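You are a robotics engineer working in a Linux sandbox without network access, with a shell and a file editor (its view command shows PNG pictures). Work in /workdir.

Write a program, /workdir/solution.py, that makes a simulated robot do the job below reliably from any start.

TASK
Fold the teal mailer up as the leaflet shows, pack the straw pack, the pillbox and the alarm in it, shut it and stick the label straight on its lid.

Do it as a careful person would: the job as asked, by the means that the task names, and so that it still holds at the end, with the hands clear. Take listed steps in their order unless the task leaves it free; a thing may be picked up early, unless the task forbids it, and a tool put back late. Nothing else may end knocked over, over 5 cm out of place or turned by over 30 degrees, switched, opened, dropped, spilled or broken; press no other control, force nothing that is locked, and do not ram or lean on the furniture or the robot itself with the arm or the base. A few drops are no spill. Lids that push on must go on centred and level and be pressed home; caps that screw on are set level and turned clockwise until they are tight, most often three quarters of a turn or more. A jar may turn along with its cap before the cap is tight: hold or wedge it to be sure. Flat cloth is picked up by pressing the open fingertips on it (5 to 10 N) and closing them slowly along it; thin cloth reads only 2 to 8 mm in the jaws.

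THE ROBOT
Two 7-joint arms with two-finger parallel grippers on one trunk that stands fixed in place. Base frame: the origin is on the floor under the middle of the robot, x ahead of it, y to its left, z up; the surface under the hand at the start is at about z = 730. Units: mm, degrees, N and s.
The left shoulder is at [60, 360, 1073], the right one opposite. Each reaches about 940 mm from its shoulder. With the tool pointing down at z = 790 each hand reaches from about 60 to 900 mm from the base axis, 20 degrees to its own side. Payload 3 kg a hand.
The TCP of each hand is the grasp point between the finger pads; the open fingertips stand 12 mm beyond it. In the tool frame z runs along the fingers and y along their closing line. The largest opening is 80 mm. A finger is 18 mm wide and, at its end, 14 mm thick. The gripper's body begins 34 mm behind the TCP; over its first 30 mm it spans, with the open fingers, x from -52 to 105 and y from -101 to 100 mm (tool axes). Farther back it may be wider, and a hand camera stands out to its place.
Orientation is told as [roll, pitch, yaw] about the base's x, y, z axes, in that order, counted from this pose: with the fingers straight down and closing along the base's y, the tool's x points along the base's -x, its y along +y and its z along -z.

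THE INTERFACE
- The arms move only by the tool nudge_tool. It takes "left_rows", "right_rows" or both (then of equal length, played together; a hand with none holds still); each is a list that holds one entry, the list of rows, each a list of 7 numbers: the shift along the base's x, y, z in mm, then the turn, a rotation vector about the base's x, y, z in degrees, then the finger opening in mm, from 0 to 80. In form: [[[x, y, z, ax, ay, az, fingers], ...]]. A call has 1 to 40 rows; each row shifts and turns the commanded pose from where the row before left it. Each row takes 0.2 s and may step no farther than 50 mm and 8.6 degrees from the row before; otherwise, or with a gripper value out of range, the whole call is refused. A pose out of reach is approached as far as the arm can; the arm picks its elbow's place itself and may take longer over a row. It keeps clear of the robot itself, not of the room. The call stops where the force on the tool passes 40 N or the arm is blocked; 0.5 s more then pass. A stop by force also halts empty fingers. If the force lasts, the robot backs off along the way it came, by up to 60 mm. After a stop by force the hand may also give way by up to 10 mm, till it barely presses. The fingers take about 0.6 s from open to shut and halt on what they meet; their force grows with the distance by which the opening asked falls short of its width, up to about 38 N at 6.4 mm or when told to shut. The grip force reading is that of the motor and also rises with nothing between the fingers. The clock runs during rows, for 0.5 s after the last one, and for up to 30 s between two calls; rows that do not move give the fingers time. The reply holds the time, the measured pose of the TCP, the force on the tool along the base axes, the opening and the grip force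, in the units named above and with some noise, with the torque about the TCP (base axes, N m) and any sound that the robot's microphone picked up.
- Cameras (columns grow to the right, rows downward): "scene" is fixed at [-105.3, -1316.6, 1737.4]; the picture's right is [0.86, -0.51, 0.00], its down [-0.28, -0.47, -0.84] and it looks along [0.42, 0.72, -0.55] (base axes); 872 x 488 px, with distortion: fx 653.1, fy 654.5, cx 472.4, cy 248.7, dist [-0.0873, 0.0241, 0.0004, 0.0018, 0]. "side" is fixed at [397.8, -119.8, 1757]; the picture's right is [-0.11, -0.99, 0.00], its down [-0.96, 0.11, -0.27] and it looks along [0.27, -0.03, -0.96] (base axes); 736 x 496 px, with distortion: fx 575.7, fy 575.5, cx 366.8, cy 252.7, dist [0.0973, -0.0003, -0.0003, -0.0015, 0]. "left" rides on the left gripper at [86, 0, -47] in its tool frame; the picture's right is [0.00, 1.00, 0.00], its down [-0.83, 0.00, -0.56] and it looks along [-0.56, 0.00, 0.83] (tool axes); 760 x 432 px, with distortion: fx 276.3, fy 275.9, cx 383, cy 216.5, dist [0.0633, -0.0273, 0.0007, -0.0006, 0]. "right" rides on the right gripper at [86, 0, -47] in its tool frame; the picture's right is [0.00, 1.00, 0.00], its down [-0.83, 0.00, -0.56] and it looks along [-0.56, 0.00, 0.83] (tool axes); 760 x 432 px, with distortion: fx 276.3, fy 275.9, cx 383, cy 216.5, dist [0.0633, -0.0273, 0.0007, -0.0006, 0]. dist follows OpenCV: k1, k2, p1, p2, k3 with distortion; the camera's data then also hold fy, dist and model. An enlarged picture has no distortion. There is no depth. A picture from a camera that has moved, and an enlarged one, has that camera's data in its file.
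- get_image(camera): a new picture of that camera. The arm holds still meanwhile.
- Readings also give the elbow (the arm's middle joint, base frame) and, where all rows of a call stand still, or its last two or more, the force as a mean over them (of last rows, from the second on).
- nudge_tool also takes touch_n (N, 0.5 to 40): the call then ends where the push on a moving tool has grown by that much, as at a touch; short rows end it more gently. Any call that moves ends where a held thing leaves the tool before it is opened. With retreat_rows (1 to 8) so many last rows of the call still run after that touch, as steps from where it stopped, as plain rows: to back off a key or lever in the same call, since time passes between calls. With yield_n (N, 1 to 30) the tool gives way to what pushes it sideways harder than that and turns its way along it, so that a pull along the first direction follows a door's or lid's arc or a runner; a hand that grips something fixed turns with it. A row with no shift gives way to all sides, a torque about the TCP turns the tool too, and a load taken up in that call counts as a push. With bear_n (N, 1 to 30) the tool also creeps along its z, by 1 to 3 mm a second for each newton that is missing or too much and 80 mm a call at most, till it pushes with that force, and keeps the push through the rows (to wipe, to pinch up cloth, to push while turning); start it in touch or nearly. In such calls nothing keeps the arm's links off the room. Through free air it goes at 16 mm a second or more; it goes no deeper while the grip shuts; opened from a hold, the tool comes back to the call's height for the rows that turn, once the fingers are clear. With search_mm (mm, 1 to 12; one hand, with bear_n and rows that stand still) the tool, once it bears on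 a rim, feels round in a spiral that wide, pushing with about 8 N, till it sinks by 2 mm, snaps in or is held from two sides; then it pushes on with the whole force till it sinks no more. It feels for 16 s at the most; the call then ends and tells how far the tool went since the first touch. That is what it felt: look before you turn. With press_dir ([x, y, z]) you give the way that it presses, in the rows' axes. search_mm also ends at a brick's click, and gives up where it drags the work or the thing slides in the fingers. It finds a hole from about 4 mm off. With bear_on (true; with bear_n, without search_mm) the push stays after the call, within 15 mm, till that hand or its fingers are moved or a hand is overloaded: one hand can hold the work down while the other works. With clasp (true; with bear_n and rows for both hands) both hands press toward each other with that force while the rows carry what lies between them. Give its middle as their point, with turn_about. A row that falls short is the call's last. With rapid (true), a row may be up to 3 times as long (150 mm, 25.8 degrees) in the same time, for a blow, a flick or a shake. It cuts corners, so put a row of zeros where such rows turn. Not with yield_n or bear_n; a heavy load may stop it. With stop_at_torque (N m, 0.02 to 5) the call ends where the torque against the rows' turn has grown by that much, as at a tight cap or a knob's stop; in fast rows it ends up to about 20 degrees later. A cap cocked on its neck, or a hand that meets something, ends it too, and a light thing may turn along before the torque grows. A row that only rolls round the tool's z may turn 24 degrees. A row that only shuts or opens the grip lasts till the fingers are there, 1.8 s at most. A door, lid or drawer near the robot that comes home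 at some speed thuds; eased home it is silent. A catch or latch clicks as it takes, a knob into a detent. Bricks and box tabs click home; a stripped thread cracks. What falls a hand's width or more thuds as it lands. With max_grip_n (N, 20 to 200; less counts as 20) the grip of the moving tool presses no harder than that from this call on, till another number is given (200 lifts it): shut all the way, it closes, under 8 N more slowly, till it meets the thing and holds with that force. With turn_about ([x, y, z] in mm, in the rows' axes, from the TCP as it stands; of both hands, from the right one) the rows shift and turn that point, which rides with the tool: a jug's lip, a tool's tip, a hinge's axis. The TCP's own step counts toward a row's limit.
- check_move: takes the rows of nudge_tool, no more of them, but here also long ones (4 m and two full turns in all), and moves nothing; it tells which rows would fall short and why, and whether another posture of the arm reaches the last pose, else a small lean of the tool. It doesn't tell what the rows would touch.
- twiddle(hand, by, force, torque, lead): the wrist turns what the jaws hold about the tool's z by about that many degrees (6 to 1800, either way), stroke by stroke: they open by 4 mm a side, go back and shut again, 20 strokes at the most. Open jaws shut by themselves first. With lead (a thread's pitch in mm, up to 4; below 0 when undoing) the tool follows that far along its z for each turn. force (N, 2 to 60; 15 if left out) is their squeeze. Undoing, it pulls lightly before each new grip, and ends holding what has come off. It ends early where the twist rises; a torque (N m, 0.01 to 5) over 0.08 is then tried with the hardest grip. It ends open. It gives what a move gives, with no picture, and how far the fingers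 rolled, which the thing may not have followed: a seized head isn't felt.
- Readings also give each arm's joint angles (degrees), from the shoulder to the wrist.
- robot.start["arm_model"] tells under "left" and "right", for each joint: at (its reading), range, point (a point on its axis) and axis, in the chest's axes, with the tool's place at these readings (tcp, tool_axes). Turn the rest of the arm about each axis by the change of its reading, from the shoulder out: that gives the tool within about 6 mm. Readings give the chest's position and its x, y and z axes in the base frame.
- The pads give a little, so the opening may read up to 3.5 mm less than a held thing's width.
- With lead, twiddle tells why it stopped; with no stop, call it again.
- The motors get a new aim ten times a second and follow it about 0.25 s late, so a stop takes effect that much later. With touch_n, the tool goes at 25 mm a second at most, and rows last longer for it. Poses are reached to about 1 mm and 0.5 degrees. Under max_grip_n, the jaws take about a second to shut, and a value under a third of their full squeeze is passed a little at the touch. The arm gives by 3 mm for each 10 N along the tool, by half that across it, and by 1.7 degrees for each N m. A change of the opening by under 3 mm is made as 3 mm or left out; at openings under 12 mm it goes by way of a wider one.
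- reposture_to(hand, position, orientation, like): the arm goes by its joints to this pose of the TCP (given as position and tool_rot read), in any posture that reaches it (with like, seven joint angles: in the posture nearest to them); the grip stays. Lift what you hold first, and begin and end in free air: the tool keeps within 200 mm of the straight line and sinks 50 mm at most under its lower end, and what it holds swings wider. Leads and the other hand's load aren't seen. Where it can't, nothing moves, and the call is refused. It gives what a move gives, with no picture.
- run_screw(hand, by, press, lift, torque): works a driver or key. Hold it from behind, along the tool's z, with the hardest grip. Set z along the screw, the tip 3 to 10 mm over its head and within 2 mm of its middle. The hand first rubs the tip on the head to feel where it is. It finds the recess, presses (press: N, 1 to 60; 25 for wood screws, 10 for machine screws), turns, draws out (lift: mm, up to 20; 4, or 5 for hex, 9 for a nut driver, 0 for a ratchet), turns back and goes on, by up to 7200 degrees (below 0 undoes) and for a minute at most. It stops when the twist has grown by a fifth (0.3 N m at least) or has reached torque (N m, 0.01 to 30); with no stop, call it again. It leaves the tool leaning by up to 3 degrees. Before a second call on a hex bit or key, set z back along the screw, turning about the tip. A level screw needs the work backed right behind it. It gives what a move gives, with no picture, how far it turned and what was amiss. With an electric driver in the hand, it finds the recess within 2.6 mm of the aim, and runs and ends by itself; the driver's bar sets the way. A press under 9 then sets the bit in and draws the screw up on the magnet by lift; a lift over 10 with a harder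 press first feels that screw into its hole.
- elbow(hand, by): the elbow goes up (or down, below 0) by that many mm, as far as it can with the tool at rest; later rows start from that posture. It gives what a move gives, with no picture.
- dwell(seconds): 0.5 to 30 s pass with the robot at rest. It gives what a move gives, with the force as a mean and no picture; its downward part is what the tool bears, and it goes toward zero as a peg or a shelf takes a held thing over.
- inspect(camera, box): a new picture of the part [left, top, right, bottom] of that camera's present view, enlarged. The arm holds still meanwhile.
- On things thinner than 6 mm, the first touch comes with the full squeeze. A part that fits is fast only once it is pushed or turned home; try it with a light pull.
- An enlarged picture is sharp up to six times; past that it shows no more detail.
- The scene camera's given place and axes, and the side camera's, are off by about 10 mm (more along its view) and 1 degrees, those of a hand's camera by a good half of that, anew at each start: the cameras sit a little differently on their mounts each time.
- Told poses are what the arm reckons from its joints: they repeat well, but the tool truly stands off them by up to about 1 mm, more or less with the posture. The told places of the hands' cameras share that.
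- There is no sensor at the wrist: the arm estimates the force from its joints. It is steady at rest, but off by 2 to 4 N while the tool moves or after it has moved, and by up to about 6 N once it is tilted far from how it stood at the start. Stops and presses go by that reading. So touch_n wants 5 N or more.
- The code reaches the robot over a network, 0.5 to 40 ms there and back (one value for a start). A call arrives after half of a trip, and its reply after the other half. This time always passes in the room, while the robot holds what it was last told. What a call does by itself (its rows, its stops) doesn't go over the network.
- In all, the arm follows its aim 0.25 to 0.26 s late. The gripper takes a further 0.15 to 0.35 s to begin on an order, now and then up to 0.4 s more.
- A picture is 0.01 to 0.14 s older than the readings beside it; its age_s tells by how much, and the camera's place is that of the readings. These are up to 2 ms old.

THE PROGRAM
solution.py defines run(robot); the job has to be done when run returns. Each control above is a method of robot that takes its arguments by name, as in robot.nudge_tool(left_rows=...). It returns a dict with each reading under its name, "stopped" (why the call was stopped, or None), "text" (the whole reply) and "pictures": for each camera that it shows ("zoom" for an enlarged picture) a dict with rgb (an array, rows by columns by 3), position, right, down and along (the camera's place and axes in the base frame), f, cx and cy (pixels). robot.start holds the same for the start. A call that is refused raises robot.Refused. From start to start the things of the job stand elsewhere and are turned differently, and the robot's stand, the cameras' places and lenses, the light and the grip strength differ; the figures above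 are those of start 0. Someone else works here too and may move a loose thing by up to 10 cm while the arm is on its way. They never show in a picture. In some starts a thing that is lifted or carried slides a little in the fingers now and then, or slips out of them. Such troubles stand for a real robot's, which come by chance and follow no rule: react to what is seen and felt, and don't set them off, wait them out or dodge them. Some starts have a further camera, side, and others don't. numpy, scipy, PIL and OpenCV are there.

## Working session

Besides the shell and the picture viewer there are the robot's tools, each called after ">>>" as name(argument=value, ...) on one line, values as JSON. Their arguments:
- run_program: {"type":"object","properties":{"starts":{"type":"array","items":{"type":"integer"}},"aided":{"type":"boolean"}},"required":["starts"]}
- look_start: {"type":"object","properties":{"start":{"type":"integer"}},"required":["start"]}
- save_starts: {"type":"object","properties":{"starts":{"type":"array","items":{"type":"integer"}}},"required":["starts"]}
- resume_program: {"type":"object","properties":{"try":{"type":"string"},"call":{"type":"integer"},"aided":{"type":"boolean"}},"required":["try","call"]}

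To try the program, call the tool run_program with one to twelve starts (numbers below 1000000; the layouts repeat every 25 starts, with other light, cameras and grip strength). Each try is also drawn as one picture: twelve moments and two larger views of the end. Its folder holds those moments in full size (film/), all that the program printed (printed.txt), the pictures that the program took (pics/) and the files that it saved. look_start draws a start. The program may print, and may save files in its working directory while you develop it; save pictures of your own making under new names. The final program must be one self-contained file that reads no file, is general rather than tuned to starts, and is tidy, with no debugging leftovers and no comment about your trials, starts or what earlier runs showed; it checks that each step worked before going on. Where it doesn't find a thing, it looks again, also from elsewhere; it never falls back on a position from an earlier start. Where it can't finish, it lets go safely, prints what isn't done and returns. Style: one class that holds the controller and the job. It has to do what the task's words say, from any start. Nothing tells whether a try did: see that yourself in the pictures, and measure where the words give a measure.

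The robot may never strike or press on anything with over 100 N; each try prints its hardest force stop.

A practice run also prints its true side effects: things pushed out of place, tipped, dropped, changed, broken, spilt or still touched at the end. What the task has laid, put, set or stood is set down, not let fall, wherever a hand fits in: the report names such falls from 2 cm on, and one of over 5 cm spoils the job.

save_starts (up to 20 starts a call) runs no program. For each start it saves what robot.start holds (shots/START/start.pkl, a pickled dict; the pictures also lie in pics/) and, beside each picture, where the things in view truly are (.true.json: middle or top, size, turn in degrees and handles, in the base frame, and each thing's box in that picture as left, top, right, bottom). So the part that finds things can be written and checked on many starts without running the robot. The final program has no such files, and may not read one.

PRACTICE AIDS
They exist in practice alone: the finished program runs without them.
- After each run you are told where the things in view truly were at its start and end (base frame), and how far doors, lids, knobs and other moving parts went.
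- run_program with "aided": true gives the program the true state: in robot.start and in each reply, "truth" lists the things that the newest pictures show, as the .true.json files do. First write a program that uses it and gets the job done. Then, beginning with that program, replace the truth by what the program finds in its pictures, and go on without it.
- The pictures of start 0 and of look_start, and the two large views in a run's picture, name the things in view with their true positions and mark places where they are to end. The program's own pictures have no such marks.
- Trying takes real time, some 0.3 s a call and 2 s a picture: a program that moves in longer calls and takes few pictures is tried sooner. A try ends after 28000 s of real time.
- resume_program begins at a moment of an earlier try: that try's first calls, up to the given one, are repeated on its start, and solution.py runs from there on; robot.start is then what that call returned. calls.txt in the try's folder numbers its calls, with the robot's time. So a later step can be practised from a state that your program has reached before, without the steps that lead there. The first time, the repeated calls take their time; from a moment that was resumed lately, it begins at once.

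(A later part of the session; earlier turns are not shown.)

```bash
cd /workdir; grep -n "    def \|^def \|^class " src/*.py | awk -F: '{print $1":"$2":"$3}' | sed 's/src\///' | cut -c1-120
```

```text
a_head.py:57:def cos_sin(angle)
a_head.py:61:def wrap(angle, period=360)
a_head.py:65:def turn(vector)
a_head.py:70:def turn_between(first, second)
a_head.py:74:def frame(place)
a_head.py:79:def placed(place, points)
a_head.py:87:def offset_to(start, goal, period=360)
a_head.py:92:def near(start, goal, distance, angle, period=360)
a_head.py:97:def between(start, goal)
a_head.py:104:def rectangle(length, width)
a_head.py:108:def at_height(points, z)
a_head.py:112:def feeder_of(label)
a_head.py:117:def rim_samples(outline, spacing)
a_head.py:128:def distance_outside(outline, points)
a_head.py:134:def climb(score, start, steps, halvings)
a_head.py:155:def mailer_panels()
a_head.py:157:    def both_x(half)
a_head.py:160:    def both_y(half)
a_head.py:203:def panel_frames(place, fold)
a_head.py:216:def mailer_points(place, fold, names=PANELS)
a_head.py:222:def blank_supported(place, edge)
a_head.py:226:def facing_height(view, shift, axes)
a_head.py:231:def mailer_faces(view, frames)
a_head.py:238:def aim_view(view, mount)
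a_head.py:244:def project(view, points)
a_head.py:256:def sample(image, pixels)
a_head.py:262:def paint(shape, polygons, scale=1.0)
a_head.py:270:def hull(pixels)
a_head.py:274:def hide(view, solids)
a_head.py:281:def block_corners(size)
a_head.py:285:def overlap(votes, polygons, scale=1.0)
a_head.py:290:def name_colours(rgb)
a_head.py:292:    def features(colours)
a_head.py:301:def coloured(view, names)
a_head.py:305:def colour_votes(view, wanted, tolerated='grey')
a_head.py:310:def covered(views, votes, corners)
a_head.py:315:def filled(views, colours, corners)
a_head.py:321:def fit_solid(views, colours, corners_at, start, steps)
a_head.py:328:def plan_patch(length, width, yaw)
a_head.py:333:def edge_offsets(image, pixels, normals, reach)
a_head.py:344:def unit_normals(view, points, along, beyond)
a_head.py:354:def mailer_edges(view, frames, reach)
a_head.py:379:def refine(misses, start, prior, spread, tolerance)
b_arm.py:5:def tool(camera, lean=0.0, toward=0.0)
b_arm.py:11:def leaning(right, forward, camera=-90)
b_arm.py:16:def pose(point, axes, jaws, on=(0, 0, TIP))
b_arm.py:21:def lifted(start, height, jaws=None)
b_arm.py:25:def moved(start, shift)
b_arm.py:29:def gripping(start, jaws)
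b_arm.py:33:def withdrawn(start, distance)
b_arm.py:38:def swung_about(start, point, vector)
b_arm.py:43:def tip_at(start, height)
b_arm.py:48:def overhead(start, height=TRAVEL)
b_arm.py:52:def posed(place, poses, side=1)
b_arm.py:59:def heading(hand, axes)
b_arm.py:64:def winding(start, goal, spot, yaw)
b_arm.py:71:def divided(starts, paths, speed, spin)
b_arm.py:91:def finger_corners(jaws, sign)
b_arm.py:108:def box_gap(boxes, poses, points)
b_arm.py:119:def sweep_gap(sweep, points)
b_arm.py:124:def sliding(boxes, *places)
b_arm.py:129:def block_points(place, size)
b_arm.py:134:def fixture_points(leaflet, label)
b_arm.py:142:def lowest_corner(axes, jaws)
b_arm.py:149:def arm_model(start, hand)
b_arm.py:161:def forward(arm, postures)
b_arm.py:174:def step_toward(arm, postures, tcp, tool_axes)
b_arm.py:185:def follow(arm, postures, path)
b_arm.py:200:def overreach(arm, poses)
b_arm.py:207:def postures_for(arm, tcp, axes, near, count=60)
b_arm.py:220:def joint_room(arm, postures)
b_arm.py:224:def elbow_swings(arm, posture)
b_arm.py:243:def shortfall(value, wanted)
b_arm.py:247:def crowding(gap)
b_arm.py:256:def arm_balls(arm, postures)
b_arm.py:267:def arm_gap(first, second)
c_paths.py:6:def resting_on(point, axes, jaws)
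c_paths.py:19:def poses_of(path)
c_paths.py:23:def working(place, stage)
c_paths.py:28:def caging(corner, camera, z=0.8, out=0)
c_paths.py:34:def grips_for(name)
c_paths.py:44:def descent(place, grip)
c_paths.py:49:def front_wall_path()
c_paths.py:51:    def hook(out, z, lean, jaws, depth)
c_paths.py:54:    def swung(angle)
c_paths.py:68:def clamp(jaws=0, x=55, right=8, forward=0, z=46)
c_paths.py:74:def tilted(start, angle, pivot)
c_paths.py:79:def tilting(start, angles, pivot)
c_paths.py:84:def finely(rows, parts)
c_paths.py:95:def back_raising(wall=0, lid=0)
c_paths.py:102:def wing_pinch(wall, lid, jaws=0)
c_paths.py:109:def back_wall_path(raising)
c_paths.py:112:    def through(*slopes)
c_paths.py:126:def righting_path(wall=68, lid=65)
c_paths.py:135:def ear_push(end, angle, length, z, axes, jaws, fingers, height)
c_paths.py:151:def back_ear_path(wall=84, ear=0)
c_paths.py:153:    def push(angle, out=0, up=0)
c_paths.py:164:def front_ear_path()
c_paths.py:165:    def push(angle, up=0)
c_paths.py:178:def roll_path(raised=0)
c_paths.py:181:    def tip(out, z, lean=22, depth=0)
c_paths.py:184:    def heel(x, z, lean, jaws)
c_paths.py:187:    def pad(x, z, jaws, lean=0, forward=0, finger=1)
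c_paths.py:190:    def outer_pad(x, z, jaws=80, lean=22, forward=11)
c_paths.py:210:def lid_point(x, tilt, up, flap=0, along=0, out=0)
c_paths.py:223:def flap_path(lid=-12, bent=0)
c_paths.py:225:    def pinch(tilt, flap, jaws=0, along=35)
c_paths.py:235:def wing_path()
c_paths.py:237:    def hook(out, z, lean, jaws, tilt=0, up=42, back=28)
c_paths.py:242:    def swung(angle, tilt=0)
c_paths.py:257:def packing_path(shift, width, z)
c_paths.py:262:    def tip(y, height, jaws=0)
c_paths.py:271:def lid_raising_path()
c_paths.py:273:    def push(tilt, lean, depth, up=101)
c_paths.py:282:def closing_path(jaws=46)
c_paths.py:284:    def straddle(tilt, flap, below)
c_paths.py:291:    def push(tilt, lean, below)
c_paths.py:303:def peeling_path(lean=45)
c_paths.py:308:    def under(angle, jaws)
c_paths.py:320:def laying_path()
c_paths.py:322:    def tip(y, z, jaws=0)
c_paths.py:338:def stage_poses(*uses)
c_paths.py:343:def holding(*names)
e_move.py:3:class MailerJob
e_move.py:6:    def __init__(self, robot)
e_move.py:31:    def measured(self, hand)
e_move.py:36:    def joints(self, hand)
e_move.py:39:    def settle(self, *hands)
e_move.py:44:    def play(self, steps, **options)
e_move.py:59:    def move(self, paths, speed=40, spin=8, **options)
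e_move.py:80:    def feel(self, hand, poses, speed=4, spin=8, **options)
e_move.py:84:    def work(self, side, poses, speed=30, spin=8, **options)
e_move.py:88:    def strokes(self, side, path, *names)
e_move.py:92:    def shift(self, hand, height, speed=25)
e_move.py:95:    def set_jaws(self, hand, jaws)
e_move.py:98:    def wait(self, seconds)
e_move.py:101:    def bear(self, hand, force, rows=6, keep=False)
e_move.py:111:    def press(self, side, touch, force, keep=False)
e_move.py:119:    def touch_table(self, *hands)
e_move.py:131:    def trim_heights(self)
e_move.py:137:    def posture_costs(self, hand, postures, path)
e_move.py:154:    def reposture(self, hand, goal, posture)
e_move.py:165:    def swing_elbow(self, hand, chain, now, best)
e_move.py:169:    def unwind(self, hand)
e_move.py:178:    def arrange(self, paths)
e_move.py:197:    def jump(self, hand, path)
e_move.py:209:    def over(self, start)
e_move.py:213:    def way_out(self, hand, start)
e_move.py:217:    def begin(self, side, path, grasps)
e_move.py:228:    def begin_holding(self, side, path, hold)
e_move.py:235:    def begin_clamping(self, side, path, *grasps)
e_move.py:242:    def approach(self, side, path)
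e_move.py:247:    def travel(self, hand, goal, speed=30)
e_move.py:258:    def way_round(self, hand, goal, postures)
e_move.py:268:    def prepare(self, goal)
e_move.py:281:    def rests(self, aside=0, place=None, rest=REST)
e_move.py:287:    def pinch(self, hand)
e_move.py:293:    def lost_card(self, hand)
e_move.py:296:    def unpinch(self, hand)
e_move.py:305:    def rise(self)
e_move.py:317:    def rest(self, aside=0)
f_see.py:4:    def picture(self, hand)
f_see.py:28:    def robot_solids(self, viewer)
f_see.py:42:    def search_mailer(self, views, places, hinges)
f_see.py:48:        def score(values)
f_see.py:65:    def fit_mailer(self, views, calibrate=False)
f_see.py:75:        def state(values)
f_see.py:80:        def misses(values)
f_see.py:95:    def plan_view(self, views, z, maps)
f_see.py:104:    def find_blank(self, views)
f_see.py:111:    def find_edges(self, views)
f_see.py:113:        def last_rise(strip)
f_see.py:131:    def find_leaflet(self, views)
f_see.py:137:        def score(place)
f_see.py:146:    def find_thing(self, name, views, about=None)
f_see.py:174:    def find_held(self, colours, views, hand, corners)
f_see.py:178:        def corners_at(slide)
f_see.py:184:    def find_ear(self, ear)
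f_see.py:192:        def score(angle)
f_see.py:205:    def overview(self, x)
f_see.py:215:    def survey(self)
f_see.py:244:    def search(self, name)
f_see.py:256:    def locate(self, name)
f_see.py:260:    def look(self, expected=())
f_see.py:282:    def loose_items(self)
f_see.py:285:    def off_mailer(self, place)
g_plan.py:4:    def item_points(self, name)
g_plan.py:7:    def in_way(self, sweep, margin=20)
g_plan.py:10:    def sweep_cost(self, sweep)
g_plan.py:14:    def reach_cost(self, place, stage)
g_plan.py:18:    def lid_sweep(self, place)
g_plan.py:21:    def tray_sweep(self, place)
g_plan.py:24:    def wall_sweep(self, place)
g_plan.py:28:    def whole_sweep(self, route)
g_plan.py:32:    def overhang(self, place)
g_plan.py:36:    def choose_places(self)
g_plan.py:38:        def lid_cost(place)
g_plan.py:42:        def tray_cost(place)
g_plan.py:46:        def wall_cost(place)
g_plan.py:62:    def blank_route(self)
g_plan.py:64:        def cost(route)
g_plan.py:78:    def can_push(self, start, goal)
g_plan.py:87:    def cage_plan(self, way)
g_plan.py:89:        def reach(hand, corner, camera)
g_plan.py:110:    def mailer(self, place=None)
g_plan.py:114:    def open_mailer(self)
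g_plan.py:118:    def grip_cost(self, place, grip, around, margin=6)
g_plan.py:125:    def surroundings(self, name, mailer)
g_plan.py:129:    def best_grip(self, name, mailer)
g_plan.py:132:        def cost(way)
g_plan.py:138:    def grip_room(self, name, mailer)
g_plan.py:142:    def footprint(self)
g_plan.py:146:    def rolled(self)
g_plan.py:149:    def place_aside(self, name)
g_plan.py:153:        def cost(place)
g_plan.py:162:    def parking_place(self, name, grip, sweep)
g_plan.py:167:        def cost(place)
h_job.py:4:    def holds(self, width)
h_job.py:7:    def reach_for(self, name)
h_job.py:28:    def pick_up(self, name)
h_job.py:44:    def check_hold(self, width)
h_job.py:49:    def release_at(self, goal, width)
h_job.py:55:    def set_down(self, name, place, grip, width)
h_job.py:68:    def put_back(self)
h_job.py:77:    def park(self, name, sweep)
h_job.py:85:    def move_aside(self, names, sweep)
h_job.py:89:    def pack(self, name)
h_job.py:111:    def packed(self, name)
h_job.py:127:    def push_blank(self, goal)
h_job.py:134:        def tips(places, z, out=0)
h_job.py:152:    def bring_blank(self)
h_job.py:164:    def slide(self, goal)
h_job.py:180:    def keep_in_place(self, wanted)
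h_job.py:196:    def attempt(self, action, expected, done, tries=4)
h_job.py:211:    def box_attempt(self, action, expected, done, wanted=())
h_job.py:212:        def in_place()
h_job.py:218:    def follow_path(self, side, path, hold_bend=SET_TIME)
h_job.py:225:    def crease(self, side, path, hold, hold_bend=SET_TIME)
h_job.py:229:    def make_room(self)
h_job.py:237:    def raise_front_wall(self)
h_job.py:238:        def action()
h_job.py:245:    def raise_back_wall(self)
h_job.py:246:        def action()
h_job.py:265:    def bend_pinched(self, side, path, hold, seconds)
h_job.py:274:    def right_back_wall(self)
h_job.py:279:    def fold_ear(self, side, end)
h_job.py:280:        def action()
h_job.py:292:    def roll(self, side)
h_job.py:330:    def roll_side(self, side)
h_job.py:340:    def fold_flap(self)
h_job.py:341:        def action()
h_job.py:347:    def fold_wing(self, side)
h_job.py:348:        def action()
h_job.py:355:    def pack_item(self, name)
h_job.py:358:    def raise_lid(self)
h_job.py:362:    def press_lid(self, x, y, force, seconds=0)
h_job.py:371:    def shut(self)
h_job.py:384:    def is_shut(self)
h_job.py:387:    def shut_lid(self)
h_job.py:392:    def peel_label(self)
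h_job.py:415:    def show_label(self)
h_job.py:427:    def lay_label(self)
h_job.py:445:    def label_place(self)
h_job.py:452:    def stick_label(self)
h_job.py:455:    def smooth_label(self)
h_job.py:456:        def action()
h_job.py:468:    def steps(self)
h_job.py:484:    def run(self)
h_job.py:495:    def let_go(self)
h_job.py:507:def run(robot)
```

```bash
cd /workdir; cat src/f_see.py
```

```text
    # ------------------------------------------------------------------------ seeing

    def picture(self, hand):
        """A new view from a hand's camera, its colours balanced on the table's."""
        shot = self.robot.get_image(camera=hand)['pictures'][hand]
        rgb = shot['rgb'].astype(np.float32)
        if hand not in self.gains:
            card = (rgb[..., 1] - rgb[..., 0] > 0.2 * (rgb[..., 1] + rgb[..., 0] + 10)).astype(np.uint8)
            card = cv2.morphologyEx(card, cv2.MORPH_OPEN, np.ones((21, 21)))
            around = cv2.dilate(card, np.ones((35, 35))) > cv2.dilate(card, np.ones((13, 13)))
            if around.sum() > 2000:
                colour = np.median(rgb[around], 0)
                self.gains[hand] = (COLOURS['table'] / colour).astype(np.float32)
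        rgb *= self.gains.get(hand, 1)
        green = rgb[..., 1] - rgb[..., 0]
        teal = cv2.GaussianBlur(green - 0.14 * (rgb[..., 1] + rgb[..., 0]), (0, 0), 0.8) > 1.5
        view = {'hand': hand, 'rgb': rgb, 'green': green, 'teal': teal.astype(np.uint8),
                'colours': name_colours(rgb), 'free': np.ones(teal.shape, np.uint8),
                'told eye': np.array(shot['position']),
                'told axes': np.array([shot['right'], shot['down'], shot['along']]),
                'focal': np.array([shot['f'], shot.get('fy', shot['f'])]),
                'centre': np.array([shot['cx'], shot['cy']]), 'dist': shot.get('dist', np.zeros(5))}
        view = aim_view(view, self.mounts[hand])
        hide(view, self.robot_solids(hand) + ([] if self.leaflet is None else [placed(self.leaflet, LEAFLET)]))
        return view

    def robot_solids(self, viewer):
        """The parts of the robot that may show in the picture from a hand."""
        solids = []
        for hand in HANDS:
            tcp, axes, jaws = self.measured(hand)
            parts = [finger_corners(jaws, 1), finger_corners(jaws, -1)]
            if hand != viewer:
                parts += [np.where(CUBE > 0, high, low) for low, high in HAND_BOXES[1:]]
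                corners = np.vstack([np.eye(3), -np.eye(3), 0.58 * CUBE])
                balls = arm_balls(self.arms[hand], self.joints(hand))
                solids += [ball + 1.2 * radius * corners for ball, radius in zip(balls, BALL_RADII)]
            solids += [tcp + part @ axes.T for part in parts]
        return solids

    def search_mailer(self, views, places, hinges):
        """Roughly fits the place, from several guesses, and some hinges to the teal in the views."""
        votes = [cv2.resize((2.0 * view['teal'] - 1).astype(np.float32) * view['free'], None,
                            fx=0.5, fy=0.5, interpolation=cv2.INTER_AREA) for view in views]
        expected = np.array([self.fold[name] for name in hinges])

        def score(values):
            frames = panel_frames(values[:3], {**self.fold, **dict(zip(hinges, values[3:]))})
            teal = sum(overlap(vote, [project(view, face) for face in mailer_faces(view, frames)], 0.5)
                       for view, vote in zip(views, votes))
            return teal - 0.5 * np.abs(values[3:] - expected).sum()

        found = [climb(lambda place: score(np.r_[place, expected]), place, (16, 16, 8), 1)
                 for place in places]
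        values = np.r_[max(found, key=lambda pair: pair[1])[0], expected]
        for _ in range(2):
            for name, move in zip(hinges, np.eye(len(values))[3:]):
                angles = (values @ move, *range(-105 if name == 'lid' else 0, 136, 15))
                values = max((values + move * (angle - values @ move) for angle in angles), key=score)
            values, _ = climb(score, values, [4, 4, 2] + [8] * len(hinges), 1)
        self.place = values[:3]
        self.fold.update(zip(hinges, values[3:]))

    def fit_mailer(self, views, calibrate=False):
        """Fits the model's outline to the views; gives the share of it that they bear out."""
        hinges = sorted(self.bent)
        prior = np.r_[self.place, [self.fold[name] for name in hinges]]
        spread = np.r_[20, 20, 10, np.full(len(hinges), 4.0)]
        values = prior.copy()
        if calibrate:
            values = np.r_[values, self.mounts['left'], self.mounts['right']]
            prior, spread = np.r_[prior, np.zeros(12)], np.r_[spread, np.tile([0.7, 0.7, 0.7, 5, 5, 11], 2)]

        def state(values):
            mounts = dict(zip(HANDS, values[-12:].reshape(2, 6))) if calibrate else self.mounts
            frames = panel_frames(values[:3], {**self.fold, **dict(zip(hinges, values[3:]))})
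            return mounts, frames, [aim_view(view, mounts[view['hand']]) for view in views]

        def misses(values):
            _, frames, aimed = state(values)
            return np.concatenate([np.zeros(0)] + [
                np.sum((project(view, points @ frames[name][1].T + frames[name][0]) - seen) * normals, 1)
                for view, (found, _) in zip(aimed, edges) for name, points, normals, seen in found])

        for reach in (16, 12, 8, 8, 5, 3, 3, 3) if calibrate else (8, 5, 3, 3, 3):
            _, frames, aimed = state(values)
            edges = [mailer_edges(view, frames, reach) for view in aimed]
            values, miss = refine(misses, values, prior, spread, reach * 0.6)
        self.mounts = state(values)[0]
        self.place = np.r_[values[:2], wrap(values[2])]
        self.fold.update(zip(hinges, values[3:]))
        return (np.abs(miss) < 1.5).sum() / max(80, sum(expected for _, expected in edges))

    def plan_view(self, views, z, maps):
        """The maps of the views, laid on a level plane over PLAN and averaged; NaN where unseen."""
        total, weight = 0, 0
        for view, image in zip(views, maps):
            pixels = project(view, np.dstack([PLAN, np.full(PLAN.shape[:2], z)]))
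            free = sample(view['free'].astype(np.float32), pixels) > 0.99
            total, weight = total + sample(image.astype(np.float32), pixels) * free, weight + free
        return np.where(weight > 0, total / np.maximum(weight, 1), np.nan)

    def find_blank(self, views):
        """Finds the flat blank anywhere on the table."""
        teal = (self.plan_view(views, TABLE, [view['teal'] for view in views]) > 0.5).astype(np.uint8)
        depth = cv2.distanceTransform(cv2.morphologyEx(teal, cv2.MORPH_CLOSE, np.ones((3, 3))), cv2.DIST_L2, 5)
        middle = PLAN[np.unravel_index(depth.argmax(), depth.shape)]
        self.search_mailer(views, [(*placed((*middle, yaw), (0, -20)), yaw) for yaw in range(0, 360, 30)], [])

    def find_edges(self, views):
        """The x of the table's near edge and the y of its left one, or None: the floor is greyer."""
        def last_rise(strip):
            levels = np.ma.median(np.ma.masked_invalid(strip), 1).filled(np.nan)
            levels[np.isfinite(strip).sum(1) < 15] = np.nan
            rises = np.nan_to_num(np.convolve(levels, [1, 1, 1, 1, 0, -1, -1, -1, -1], 'valid') / 4)
            peaks = np.flatnonzero((rises > 0.055) & (rises == cv2.dilate(rises, np.ones(11)).ravel()))
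            return (peaks[-1] + 4) * PLAN_STEP if len(peaks) else None

        warmths = [np.log((view['rgb'][..., 0] + 5) / (view['rgb'][..., 2] + 5)) for view in views]
        bare = [{**view, 'free': view['free'] * cv2.erode(np.uint8(warmth > 0.05), np.ones((5, 5)))}
                for view, warmth in zip(views, warmths)]
        warmth = self.plan_view(bare, TABLE, warmths)
        xs, ys = PLAN[:, 0, 0], PLAN[0, :, 1]
        front = last_rise(warmth[xs < 560][:, np.abs(ys) < 400])
        if front is None:
            return None, None
        left = last_rise(warmth[np.abs(xs - xs[0] - front - 190) < 170][:, ys > 300].T[::-1])
        return xs[0] + front, left and ys[-1] - left

    def find_leaflet(self, views):
        """The leaflet stands at the back: white and teal, with bare table before it and beside it."""
        votes = [colour_votes(view, 'white teal green', 'grey black') for view in views]
        bare = [colour_votes(view, 'table', 'teal') for view in views]
        before = at_height(rectangle(440, 24) - (0, 14), 0)

        def score(place):
            if not 400 < place[0] - self.edge < 580:
                return -np.inf
            return (covered(views, votes, placed(place, LEAFLET * [1, 0.3, 0.3]))
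                    + covered(views, bare, placed(place, before)))

        return max((climb(score, (self.edge + 490, y, -90), (32, 32, 8), 3) for y in (-200, 0, 200)),
                   key=lambda found: found[1])[0]

    def find_thing(self, name, views, about=None):
        """The place of an item or of the label, anywhere or about a place; None if it doesn't show."""
        size, colours, marks, surround = THINGS[name]
        own, marked, around, table = (
            np.nan_to_num(self.plan_view(views, TABLE + size[3], [coloured(view, names) for view in views]))
            for names in (colours, marks, surround, 'table teal'))
        on_table = (cv2.blur(table, (75, 75)) > 0.15) & (PLAN[..., 0] > self.edge)
        on_table &= (np.linalg.norm(PLAN, axis=-1) < 1080) & (PLAN[..., 1] < (self.left_edge or np.inf) + 60)
        if about is not None:
            on_table &= np.linalg.norm(PLAN - about[:2], axis=-1) < 130
        best, place = 0.25, None
        for yaw in range(0, 180, 15):
            inner = plan_patch(*size[:2], yaw)
            ring = plan_patch(size[0] + 44, size[1] + 44, yaw) - plan_patch(size[0] + 14, size[1] + 14, yaw)
            score = cv2.filter2D(own, -1, inner / inner.sum()) * cv2.filter2D(around, -1, ring / ring.sum())
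            score *= on_table & (cv2.filter2D(marked, -1, inner / inner.sum()) > 0.06)
            if score.max() > best:
                best, place = score.max(), (*PLAN[np.unravel_index(score.argmax(), score.shape)], yaw)
        if place is None:
            return None
        place, _ = fit_solid(views, colours, lambda place: placed(place, block_corners(size)), place, (8, 8, 8))
        if name != 'label':
            return place
        dark, turned = max((filled(views, f'{surround} white',
                                   placed(feeder_of(place - [0, 0, turned]), block_corners(FEEDER))), turned)
                           for turned in (0, 180))
        return place - [0, 0, turned] if dark > 0.6 else None

    def find_held(self, colours, views, hand, corners):
        """How far a thing in the jaws has slid along the tool's x and z and turned about its y."""
        tcp, axes, _ = self.measured(hand)

        def corners_at(slide):
            return tcp + (corners @ turn([0, slide[2], 0]).T + [slide[0], 0, slide[1]]) @ axes.T

        slide, share = fit_solid(views, colours, corners_at, (0, 0, 0), (6, 3, 4))
        return slide if share > 0.42 else None

    def find_ear(self, ear):
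        """The angle of an ear, by its brown top edge in the newest view from its side."""
        view = next(view for view in self.views if ear.startswith(view['hand']))
        brown = cv2.GaussianBlur(np.clip(view['rgb'][..., 0] / (view['rgb'][..., 1] + 5), 0, 0.9), (0, 0), 0.7)
        panel = PANELS[ear]
        top = panel['normals'][:, 1] * np.sign(panel['rim'][:, 1]) > 0.5
        points, beyond = at_height(panel['rim'][top], HALF), at_height(panel['normals'][top], 0)

        def score(angle):
            shift, axes = panel_frames(self.place, {**self.fold, ear: angle})[ear]
            pixels, normals = unit_normals(view, points @ axes.T + shift,
                                           np.cross(UP, beyond) @ axes.T, beyond @ axes.T)
            across = sample(brown, pixels[:, None] + np.arange(-6, 7)[:, None] * normals[:, None])
            ridges = across[:, 4:-4] - np.maximum(across[:, :-8], across[:, 8:])
            return np.maximum(ridges, 0).mean(0).max()

        angle = max(range(20, 141, 4), key=score)
        self.bent.discard(ear)
        self.fold[ear] = angle if score(angle) > 0.06 else min(self.fold[ear], 0.0)
        return self.fold[ear]

    def overview(self, x):
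        """Four views from high over the table."""
        self.move({hand: [overhead(self.aim[hand], 400)] for hand in HANDS})
        views = []
        for lean in (22, -3):
            self.move({hand: [pose((x, -200 * side, TABLE + 400), tool(180, lean, 0), 0)]
                       for side, hand in SIDES.items()})
            views += [self.picture(hand) for hand in HANDS]
        return views

    def survey(self):
        """Finds the table's edges, the leaflet, the blank and the things; calibrates on the blank."""
        for x in (430, 500, 380):
            views = self.overview(x)
            self.edge, _ = self.find_edges(views)
            if self.edge is None:
                continue
            self.leaflet = self.find_leaflet(views)
            for view in views:
                hide(view, [placed(self.leaflet, LEAFLET)])
            self.find_blank(views)
            middle = placed(self.place, (0, 78))
            for over in (pose((130, 0, TRAVEL), tool(0), 0), pose((160, -30, TRAVEL), tool(45, 10, -135), 0)):
                self.move({hand: posed((min(middle[0], 680), middle[1], -90), [over], side)
                           for side, hand in SIDES.items()})
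                views += [self.picture(hand) for hand in HANDS]
            if self.fit_mailer(views, calibrate=True) < 0.5:
                self.mounts = {hand: np.zeros(6) for hand in HANDS}
                continue
            views = [aim_view(view, self.mounts[view['hand']]) for view in views]
            self.edge, self.left_edge = self.find_edges(views[:4])
            self.things = {name: self.find_thing(name, views) for name in THINGS}
            if self.edge is not None and all(place is not None for place in self.things.values()):
                self.left_edge = self.left_edge or max(self.item_points(name)[:, 1].max() for name in ITEMS) + 30
                self.leaflet = self.find_leaflet(views)
                self.fixtures = fixture_points(self.leaflet, self.things['label'])
                return
        raise RuntimeError('not everything was found')

    def search(self, name):
        """Looks all over the table for a thing that is no longer where it was; tells whether it shows."""
        self.rest()
        for x in (430, 520):
            place = self.find_thing(name, self.overview(x))
            found = place is not None and self.off_mailer(place)
            if found:
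                self.things[name] = place
                break
        self.rest()
        return found

    def locate(self, name):
        if not self.search(name):
            raise RuntimeError(f'the {name} is not in sight')

    def look(self, expected=()):
        """From rest: finds the mailer, the angles of some creases whatever they are, and moved items."""
        self.fold.update(expected)
        self.bent.update(expected)
        place, fold = self.place, dict(self.fold)
        for aside in (0, 70, -40):
            self.rest(aside)
            views = [self.picture(hand) for hand in HANDS]
            guesses = [place] + [place + (*70 * np.array(cos_sin(way)), 0) for way in range(0, 360, 60) if aside]
            self.search_mailer(views, guesses, list(expected))
            if self.fit_mailer(views) > 0.45:
                break
            self.place, self.fold = place, dict(fold)
        else:
            raise RuntimeError('the mailer does not look as it should')
        for name in self.loose_items():
            if filled(views, 'table', placed(self.things[name], block_corners(THINGS[name][0]))) > 0.6:
                seen = self.find_thing(name, views, self.things[name])
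                if seen is not None and self.off_mailer(seen):
                    self.things[name] = seen
        self.views = views

    def loose_items(self):
        return [name for name in ITEMS if name in self.things]

    def off_mailer(self, place):
        """Whether a place lies outside the walls, as far as these stand."""
        return (self.fold['back wall'] < 45
                or distance_outside(placed(self.place, rectangle(190, 110)), [place[:2]])[0] > 0)
```

```bash
cd /workdir; cat src/h_job.py
```

```text
    # ------------------------------------------------------------------------ the items

    def holds(self, width):
        return abs(self.reading['left_gripper_width'] + 1.5 - width) < 6

    def reach_for(self, name):
        """Brings the left hand close over an item, following it if it has been moved; gives the grip."""
        for lowest in (40, 80, 120):            # glare and shade change with the height
            for number, height in enumerate([120] + [lowest] * 4):
                if self.grip_room(name, self.mailer()) < 0:
                    raise RuntimeError(f'the mailer leaves no room to grip the {name}')
                grip = self.best_grip(name, self.mailer())
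                goal = posed(self.things[name], grip[:1])[0]
                if number == 0 or np.linalg.norm(turn_between(self.aim['left'][1], goal[1])) > 40:
                    self.prepare(goal)
                self.travel('left', lifted(goal, height))
                seen = self.find_thing(name, [self.picture('left')], self.things[name])
                if seen is None or not self.off_mailer(seen):
                    break
                steady = near(self.things[name], seen, 6, 5, 180)
                self.things[name] = self.things[name] + offset_to(self.things[name], seen, 180)
                if steady and height == lowest:
                    return grip
            self.locate(name)
        raise RuntimeError(f'the {name} could not be made out')

    def pick_up(self, name):
        for _ in range(4):
            grip, width, awkward = self.reach_for(name)
            goal = posed(self.things[name], [grip])[0]
            self.move({'left': [lifted(goal, 40), lifted(goal, 22)]}, 15)
            if not self.feel('left', [goal], touch_n=8):
                self.set_jaws('left', 0)
                self.feel('left', [lifted(self.aim['left'], 12)])
                if self.holds(width):
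                    self.carrier, self.load = 'left', (name, grip, width)
                    return grip, width, awkward
                self.feel('left', [gripping(goal, 0)], touch_n=8)
                self.set_jaws('left', 80)
            self.shift('left', 60)
        raise RuntimeError(f'the {name} could not be gripped')

    def check_hold(self, width):
        if not self.holds(width):
            self.carrier = None
            raise RuntimeError('the item slipped out of the fingers')

    def release_at(self, goal, width):
        self.check_hold(width)
        self.feel('left', [gripping(goal, 0)], touch_n=7)
        self.set_jaws('left', min(80, width + 8))
        self.carrier = None

    def set_down(self, name, place, grip, width):
        """Sets an item down at a place, or where it lay before if something is in the way there."""
        for spot in (place, self.things[name]):
            goal = posed(spot, [grip])[0]
            self.prepare(goal)
            self.travel('left', lifted(goal, 32, 0), 25)
            self.check_hold(width)
            if not self.feel('left', [lifted(goal, 7, 0)], touch_n=7):
                break
        self.release_at(goal, width)
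        self.things[name] = spot
        self.shift('left', 60, 15)

    def put_back(self):
        """Sets an item that is still in the hand down where it was taken from."""
        if self.carrier == 'left':
            name, grip, width = self.load
            with suppress(RuntimeError):
                self.check_hold(width)
                self.set_down(name, self.things[name], grip, width)
            self.carrier = None

    def park(self, name, sweep):
        """Moves an item out of a sweep; first the mailer away from it, if the hand needs that room."""
        if self.grip_room(name, self.mailer()) < 5 and self.fold['back wall'] > 45:
            self.slide(self.place_aside(name))
            self.look()
        grip, width, _ = self.pick_up(name)
        self.set_down(name, self.parking_place(name, grip, sweep), grip, width)

    def move_aside(self, names, sweep):
        for name in sorted(names, key=lambda name: -self.things[name][1]):
            self.attempt(partial(self.park, name, sweep), {}, lambda: not self.interrupted)

    def pack(self, name):
        """Lays an item on what is in the mailer already."""
        for _ in range(3):
            grip, width, awkward = self.pick_up(name)
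            if awkward <= 10:
                break
            self.set_down(name, self.parking_place(name, grip, self.lid_sweep(self.place)), grip, width)
        else:
            raise RuntimeError(f'the {name} cannot be gripped as it must be for packing')
        corners = (block_corners(THINGS[name][0]) - grip[0]) @ grip[1]
        shift = -corners[:, 0].mean()
        goal = posed(self.place, packing_path(shift, width, self.stack)['bring'][0], -1)[0]
        self.prepare(goal)
        self.travel('left', goal, 25)
        self.check_hold(width)
        slide = self.find_held(THINGS[name][1], [self.picture(hand) for hand in HANDS], 'left', corners)
        slid = slide[0] if slide is not None and abs(slide[0]) > 7 else 0
        path = packing_path(shift - slid, width, self.stack)
        self.strokes(-1, path, 'approach')
        self.release_at(posed(self.place, path['lower'][0], -1)[0], width)
        self.strokes(-1, path, 'leave')

    def packed(self, name):
        """Whether an item shows on top of what was in the mailer; if so, it counts as packed."""
        (length, breadth, _, height), colours = THINGS[name][:2]
        if self.interrupted and self.search(name):
            return False
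        corners = block_corners((min(length, 70), breadth - 8, self.stack + height))
        place, share = fit_solid(self.views, colours.replace(' black', ''),
                                 lambda place: placed(place, corners), self.place, (12, 12, 8))
        if share < 0.3 or self.off_mailer(place):
            return False
        self.stack += height
        del self.things[name]
        return True

    # ------------------------------------------------------------------------ moving the mailer

    def push_blank(self, goal):
        """Moves the flat blank toward a place between shut fingertips in two opposite corners."""
        way = between(self.place, goal)
        count, cage = self.cage_plan(way)
        if count < 2:
            raise RuntimeError('the hands cannot get at the blank')

        def tips(places, z, out=0):
            return {hand: [posed(place, [caging(*cage[hand], z, out)])[0] for place in places] for hand in HANDS}

        way = way[:count]
        self.arrange(tips(way, 0))
        self.move(tips(way[:1], 80, 10))
        self.move(tips(way[:1], 16, 10), 25)
        self.move(tips(way[:1], 3, 10), 3)
        self.touch_table(*HANDS)
        self.move(tips(way[:1], 1.7, 10), 2)
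        self.trim_heights()
        self.move(tips(way[:1], 1.3), 2, touch_n=15)
        for first in range(1, count, 5):
            self.trim_heights()
            self.move(tips(way[first:first + 5], 1.3), 5, 1.5, touch_n=15)
            self.place = way[first:first + 5][-1]
        self.move(tips(way[-1:], 2.5, 5), 3)

    def bring_blank(self):
        """Gets the flat blank to where its front wall overhangs the table."""
        for _ in range(8):
            route = self.blank_route()
            sweep = self.whole_sweep(route)
            self.move_aside(self.in_way(sweep, 12), sweep)
            if near(self.place, self.wall_place, 12, 4) and self.overhang(self.place) > 22:
                return
            goal = route[-1] if near(self.place, route[1], 12, 4) else route[1]
            self.attempt(partial(self.push_blank, goal), {}, lambda: True)
        raise RuntimeError('the blank does not get to the edge of the table')

    def slide(self, goal):
        """Takes the mailer to a place by its front wall."""
        way = between(self.place, goal)
        grip = clamp(0, 40, 0, 3)
        grips = {side: [posed(place, [grip], side)[0] for place in way] for side in SIDES}
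        side = min(SIDES, key=lambda side: overreach(self.arms[SIDES[side]],
                                                     grips[side] + [lifted(grips[side][0], 80)]))
        hand, other, start = SIDES[side], SIDES[-side], gripping(grips[side][0], 44)
        aside = self.rests(place=(goal[0], side * max(side * place[1] + 40 for place in way), -90))[other]
        self.arrange({hand: [self.over(start)] + grips[side], other: [aside] * (len(way) + 1)})
        self.move({hand: [self.over(start), lifted(start, 50)], other: [aside] * 2}, 30)
        self.move({hand: [start]}, 15)
        self.pinch(hand)
        self.move({hand: grips[side]}, 13, 3.1)
        self.place = way[-1]

    def keep_in_place(self, wanted):
        """Gets the mailer to where the present stage is done, other items out of the way, and any
        wanted ones to where they can be gripped."""
        goal = self.lid_place if self.rolled() else self.tray_place
        sweep = self.lid_sweep(self.lid_place) + sliding(self.footprint(), self.place, goal)
        if not self.rolled():
            sweep += self.tray_sweep(goal)
        hemmed_in = [name for name in wanted if self.grip_room(name, self.mailer()) < 0]
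        self.move_aside({*self.in_way(sweep, 5), *hemmed_in}, sweep)
        if not near(self.place, goal, 22, 7):
            self.attempt(partial(self.slide, goal), {}, lambda: near(self.place, goal, 15, 5))
        if self.fold['back wall'] < 76:
            self.attempt(self.right_back_wall, {'back wall': 84, 'lid': -5}, lambda: self.fold['back wall'] > 76)

    # ------------------------------------------------------------------------ folding

    def attempt(self, action, expected, done, tries=4):
        """Repeats an action till a look, in which some creases may have changed, shows it done."""
        for _ in range(tries):
            try:
                action()
                self.interrupted = False
            except RuntimeError as trouble:
                print(f'Interrupted: {trouble}')
                self.put_back()
                self.interrupted = True
            self.look(expected)
            if done():
                return
        raise RuntimeError(f'no success in {tries} tries')

    def box_attempt(self, action, expected, done, wanted=()):
        def in_place():
            self.keep_in_place(wanted)
            action()

        self.attempt(in_place, expected, done)

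    def follow_path(self, side, path, hold_bend=SET_TIME):
        """The strokes of a path that come after its approach."""
        for name in list(path)[1:]:
            self.strokes(side, path, name)
            if name == 'bend':
                self.wait(hold_bend)

    def crease(self, side, path, hold, hold_bend=SET_TIME):
        self.begin_holding(side, path, hold)
        self.follow_path(side, path, hold_bend)

    def make_room(self):
        self.choose_places()
        self.look()
        sweep = self.whole_sweep(self.blank_route())
        self.move_aside(self.in_way(sweep), sweep)
        self.move_aside([name for name in ITEMS if self.best_grip(name, self.open_mailer())[2] > 10
                         or self.grip_room(name, self.open_mailer()) < 6], sweep)

    def raise_front_wall(self):
        def action():
            if self.fold['front wall'] < 10:
                self.bring_blank()
            self.crease(-1, front_wall_path(), 'beside the floor')

        self.attempt(action, {'front wall': 85}, lambda: self.fold['front wall'] > 72)

    def raise_back_wall(self):
        def action():
            raising = back_raising(self.fold['back wall'], self.fold['back wall'] + self.fold['lid'])
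            path, lowering = back_wall_path(raising), tilting(BACK_CLAMP, raising[:, 0], BACK_PIVOT)
            self.begin_clamping(-1, path, BACK_CLAMP, lowering[0], BACK_CLAMP)
            self.work(1, lowering[::-1], 10)
            self.strokes(-1, path, 'enter')
            self.pinch('left')
            poses, speed, spin = path['rise']
            self.move({'left': posed(self.place, poses, -1), 'right': posed(self.place, lowering)}, speed, spin)
            for stroke in ('bend', 'right'):
                self.strokes(-1, path, stroke)
                self.wait(SET_TIME)
            self.strokes(-1, path, 'ease')
            self.unpinch('left')
            self.strokes(-1, path, 'leave')

        self.attempt(action, {'back wall': 84, 'lid': -12},
                     lambda: self.fold['back wall'] > 72 and self.fold['lid'] > -35)

    def bend_pinched(self, side, path, hold, seconds):
        self.begin_holding(side, path, hold)
        self.pinch(SIDES[side])
        self.strokes(side, path, 'bend')
        self.wait(seconds)
        self.strokes(side, path, 'ease')
        self.unpinch(SIDES[side])
        self.strokes(side, path, 'leave')

    def right_back_wall(self):
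        side = 1 if self.fold['right outer wall'] > 10 else -1
        wall = self.fold['back wall']
        self.bend_pinched(side, righting_path(wall, wall + self.fold['lid']), 'outer wall', 2)

    def fold_ear(self, side, end):
        def action():
            if end == 'back':
                path = back_ear_path(self.fold['back wall'], self.fold[ear])
                self.begin_holding(side, path, 'outer wall')
            else:
                path = front_ear_path()
                self.begin_clamping(side, path, EAR_CLAMP)
            self.follow_path(side, path)

        ear = f'{SIDES[side]} {end} ear'
        self.box_attempt(action, {ear: 90}, lambda: self.find_ear(ear) > 68)

    def roll(self, side):
        """Rolls a side over the ears, and pushes it down till its tab clicks into the floor."""
        hand, raised = SIDES[side], self.fold[f'{SIDES[side]} outer wall']
        path = roll_path(raised if raised > 25 else 0)
        if 'wedge' in path:
            grasp, second = clamp(forward=-1), self.fold[f'{SIDES[-side]} outer wall'] > 45
            raising = tilting(grasp, np.linspace(0, 8.5 if second else 6, 4), -94 if second else -215)
            self.begin_clamping(side, path, clamp(forward=6), raising[-1], grasp)
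            self.work(-side, raising, 6, 3)
            self.strokes(side, path, 'wedge')
            self.work(-side, raising[::-1] + [lifted(grasp, -2.5)], 4, 3)
            self.pinching[self.holder] = self.aim[self.holder]
            self.strokes(side, path, 'lift')
        else:
            self.begin_clamping(side, path, clamp(0, 68, 16))
        self.strokes(side, path, 'over')
        self.unpinch(self.holder)
        self.work(-side, [REST], 25)
        self.holder, self.clicked = None, False
        self.pinching[hand] = self.aim[hand]
        if 'down' in path:
            self.strokes(side, path, 'down')
        for _ in range(6):
            self.feel(hand, posed(self.place, path['pinch'][0], side), *path['pinch'][1:])
            if self.measured(hand)[2] > 27:
                raise RuntimeError('the inner wall does not come down')
            if self.measured(hand)[2] < 13:
                self.bear(hand, 29, 14)
                if not self.clicked:
                    self.feel(hand, [lifted(self.aim[hand], -2.4)], 0.4)
            if self.clicked:
                self.set_jaws(hand, 20)
                self.bear(hand, 30, 12)
                break
        self.set_jaws(hand, 30)
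        del self.pinching[hand]
        self.strokes(side, path, 'leave')

    def roll_side(self, side):
        name = SIDES[side]
        done = {f'{name} {part}': 90.0 for part in ('outer wall', 'wall top', 'inner wall')}
        self.clicked = False
        self.box_attempt(partial(self.roll, side), done,
                         lambda: self.clicked and self.fold[f'{name} outer wall'] > 78)
        done.update({f'{name} front ear': 90.0, f'{name} back ear': 90.0})
        self.fold.update(done)
        self.bent -= set(done)

    def fold_flap(self):
        def action():
            path = flap_path(self.fold['lid'], self.fold['tuck flap'])
            self.bend_pinched(-1, path, 'top of the front wall', SET_TIME)

        self.box_attempt(action, OPEN, lambda: self.fold['lid'] < -40 and self.fold['tuck flap'] > 50)

    def fold_wing(self, side):
        def action():
            self.begin_clamping(side, path, clamp(right=0))
            self.follow_path(side, path)

        path, wing = wing_path(), f'{SIDES[side]} lid wing'
        self.box_attempt(action, {wing: 92, 'lid': self.fold['lid']}, lambda: self.fold[wing] > 75)

    def pack_item(self, name):
        self.box_attempt(partial(self.pack, name), {}, partial(self.packed, name), [name])

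    def raise_lid(self):
        self.box_attempt(partial(self.crease, -1, lid_raising_path(), 'top of the side wall', 3),
                         {'lid': 0}, lambda: self.fold['lid'] > -25)

    def press_lid(self, x, y, force, seconds=0):
        """Presses on the shut lid with the left fingertips."""
        touch = pose((-x, y, LID_TOP), tool(0), 0)
        self.travel('left', posed(self.place, [lifted(touch, 25)], -1)[0])
        self.press(-1, touch, force)
        if seconds:
            self.wait(seconds)
        self.work(-1, [lifted(touch, 10)], 3)

    def shut(self):
        if self.fold['lid'] < 70:
            path = closing_path()
            self.begin_holding(-1, path, 'top of the side wall')
            self.work(-1, *path['curl'], touch_n=15)
            with suppress(RuntimeError):
                self.work(-1, *path['home'], touch_n=15)
            self.bear('left', 12, 10)
            self.wait(3)
            self.shift('left', 10, 3)
            self.rest()
        self.press_lid(-30, -40, 14, SET_TIME)

    def is_shut(self):
        return self.fold['lid'] > 85 and self.fold['tuck flap'] > 80

    def shut_lid(self):
        self.attempt(self.shut, SHUT, self.is_shut)

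    # ------------------------------------------------------------------------ the label

    def peel_label(self):
        """Takes the label off the feeder by its tab."""
        path, laying = peeling_path(), posed(self.place, poses_of(laying_path()))
        for _ in range(4):
            self.travel('right', posed(self.things['label'], [pose((0, -40, 190), tool(0), 0)])[0])
            seen = self.find_thing('label', [self.picture('right')])
            if seen is None:
                self.locate('label')
                continue
            steady = near(self.things['label'], seen, 10, 6)
            self.things['label'] = seen
            if steady:
                self.jump('right', posed(seen, poses_of(path)) + laying)
                for name, (poses, speed, spin) in path.items():
                    if name == 'pinch':
                        self.carrier = 'right'
                        self.feel('right', posed(seen, poses), speed, spin)
                        self.set_jaws('right', 0)
                    else:
                        self.move({'right': posed(seen, poses)}, speed, spin)
                return
        raise RuntimeError('the label could not be made out')

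    def show_label(self):
        """Carries the label over the lid, before the other hand's camera; gives how it lies in the jaws."""
        laying, watch = posed(self.place, poses_of(laying_path())), posed(self.place, [LABEL_WATCH, LABEL_PIN])
        watch.insert(0, lifted(watch[0], 80))
        self.arrange({'right': laying, 'left': watch + watch[-1:] * (len(laying) - 3)})
        self.move({'right': laying[:2], 'left': watch[:2]}, 20)
        slide = self.find_held(PAPER, [self.picture('left')], 'right', LABEL_HELD)
        if slide is None and self.measured('right')[2] < 0.15:
            self.carrier = None
            raise RuntimeError('the label is not in the fingers')
        return (0, 0, 0) if slide is None else slide

    def lay_label(self):
        if self.carrier != 'right':
            self.peel_label()
        x, z, skew = self.show_label()
        path = {name: ([(tcp - axes @ turn([0, -skew, 0]) @ [x, 0, z], axes @ turn([0, -skew, 0]), jaws)
                        for tcp, axes, jaws in poses], speed, spin)
                for name, (poses, speed, spin) in laying_path().items()}
        self.work(1, path['approach'][0][-1:], 10)
        self.strokes(1, path, 'lay')
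        pin, watch = posed(self.place, [LABEL_PIN, LABEL_WATCH])
        self.move({'left': [lifted(pin, 14)]}, 25)
        self.move({'left': [lifted(pin, -1)]}, 2)
        self.bear('left', 10, keep=True)
        self.carrier = None
        self.strokes(1, path, 'release', 'leave', 'away')
        self.shift('left', 10, 3)
        self.move({'left': [watch]}, 25)

    def label_place(self):
        """The label's offset from where it belongs on the lid, or None if it does not show there."""
        goal = np.r_[placed(self.place, (LABEL_X, 0)), self.place[2]]
        corners = block_corners((*THINGS['label'][0][:2], LID_TOP + 1))
        place, share = fit_solid(self.views, PAPER, lambda place: placed(place, corners), goal, (8, 8, 6))
        return offset_to(goal, place) if share > 0.5 and near(goal, place, 25, 30) else None

    def stick_label(self):
        self.attempt(self.lay_label, SHUT, lambda: self.label_place() is not None)

    def smooth_label(self):
        def action():
            for y in (28, 8, -12, -30):
                self.press_lid(LABEL_X, y, 9)
            self.press_lid(-30, -40, 14, 3)

        self.attempt(action, SHUT, lambda: not self.interrupted and self.is_shut())
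        offset = self.label_place()
        if offset is None or not near((0, 0, 0), offset, 15, 6):
            raise RuntimeError('the label does not lie straight on the lid')

    # ------------------------------------------------------------------------ the job

    def steps(self):
        return [('find the things', self.survey),
                ('make room', self.make_room),
                ('raise the front wall', self.raise_front_wall),
                ('raise the back wall', self.raise_back_wall),
                *[(f'fold in the {name} {end} ear', partial(self.fold_ear, side, end))
                  for side, name in SIDES.items() for end in ('back', 'front')],
                *[(f'roll the {name} side over', partial(self.roll_side, side)) for side, name in SIDES.items()],
                ('fold the tuck flap', self.fold_flap),
                *[(f'fold the {name} wing', partial(self.fold_wing, side)) for side, name in SIDES.items()],
                *[(f'pack the {name}', partial(self.pack_item, name)) for name in ITEMS],
                ('raise the lid', self.raise_lid),
                ('shut the lid', self.shut_lid),
                ('stick the label on', self.stick_label),
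                ('smooth the label down', self.smooth_label)]

    def run(self):
        steps = self.steps()
        for number, (_, step) in enumerate(steps):
            try:
                step()
            except (RuntimeError, ValueError, self.robot.Refused) as trouble:
                print(f'Gave up ({trouble}). Not done: {"; ".join(what for what, _ in steps[number:])}.')
                self.let_go()
                return
        print('The mailer is folded, packed, shut and labelled.')

    def let_go(self):
        """Leaves the hands open, empty and clear of everything, as far as they can still move."""
        self.settle(*HANDS)
        try:
            self.put_back()
            self.carrier = None
            if self.place is not None:
                self.rest()
        except (RuntimeError, self.robot.Refused) as trouble:
            print(f'The hands could not be taken clear: {trouble}')


def run(robot):
    MailerJob(robot).run()
```

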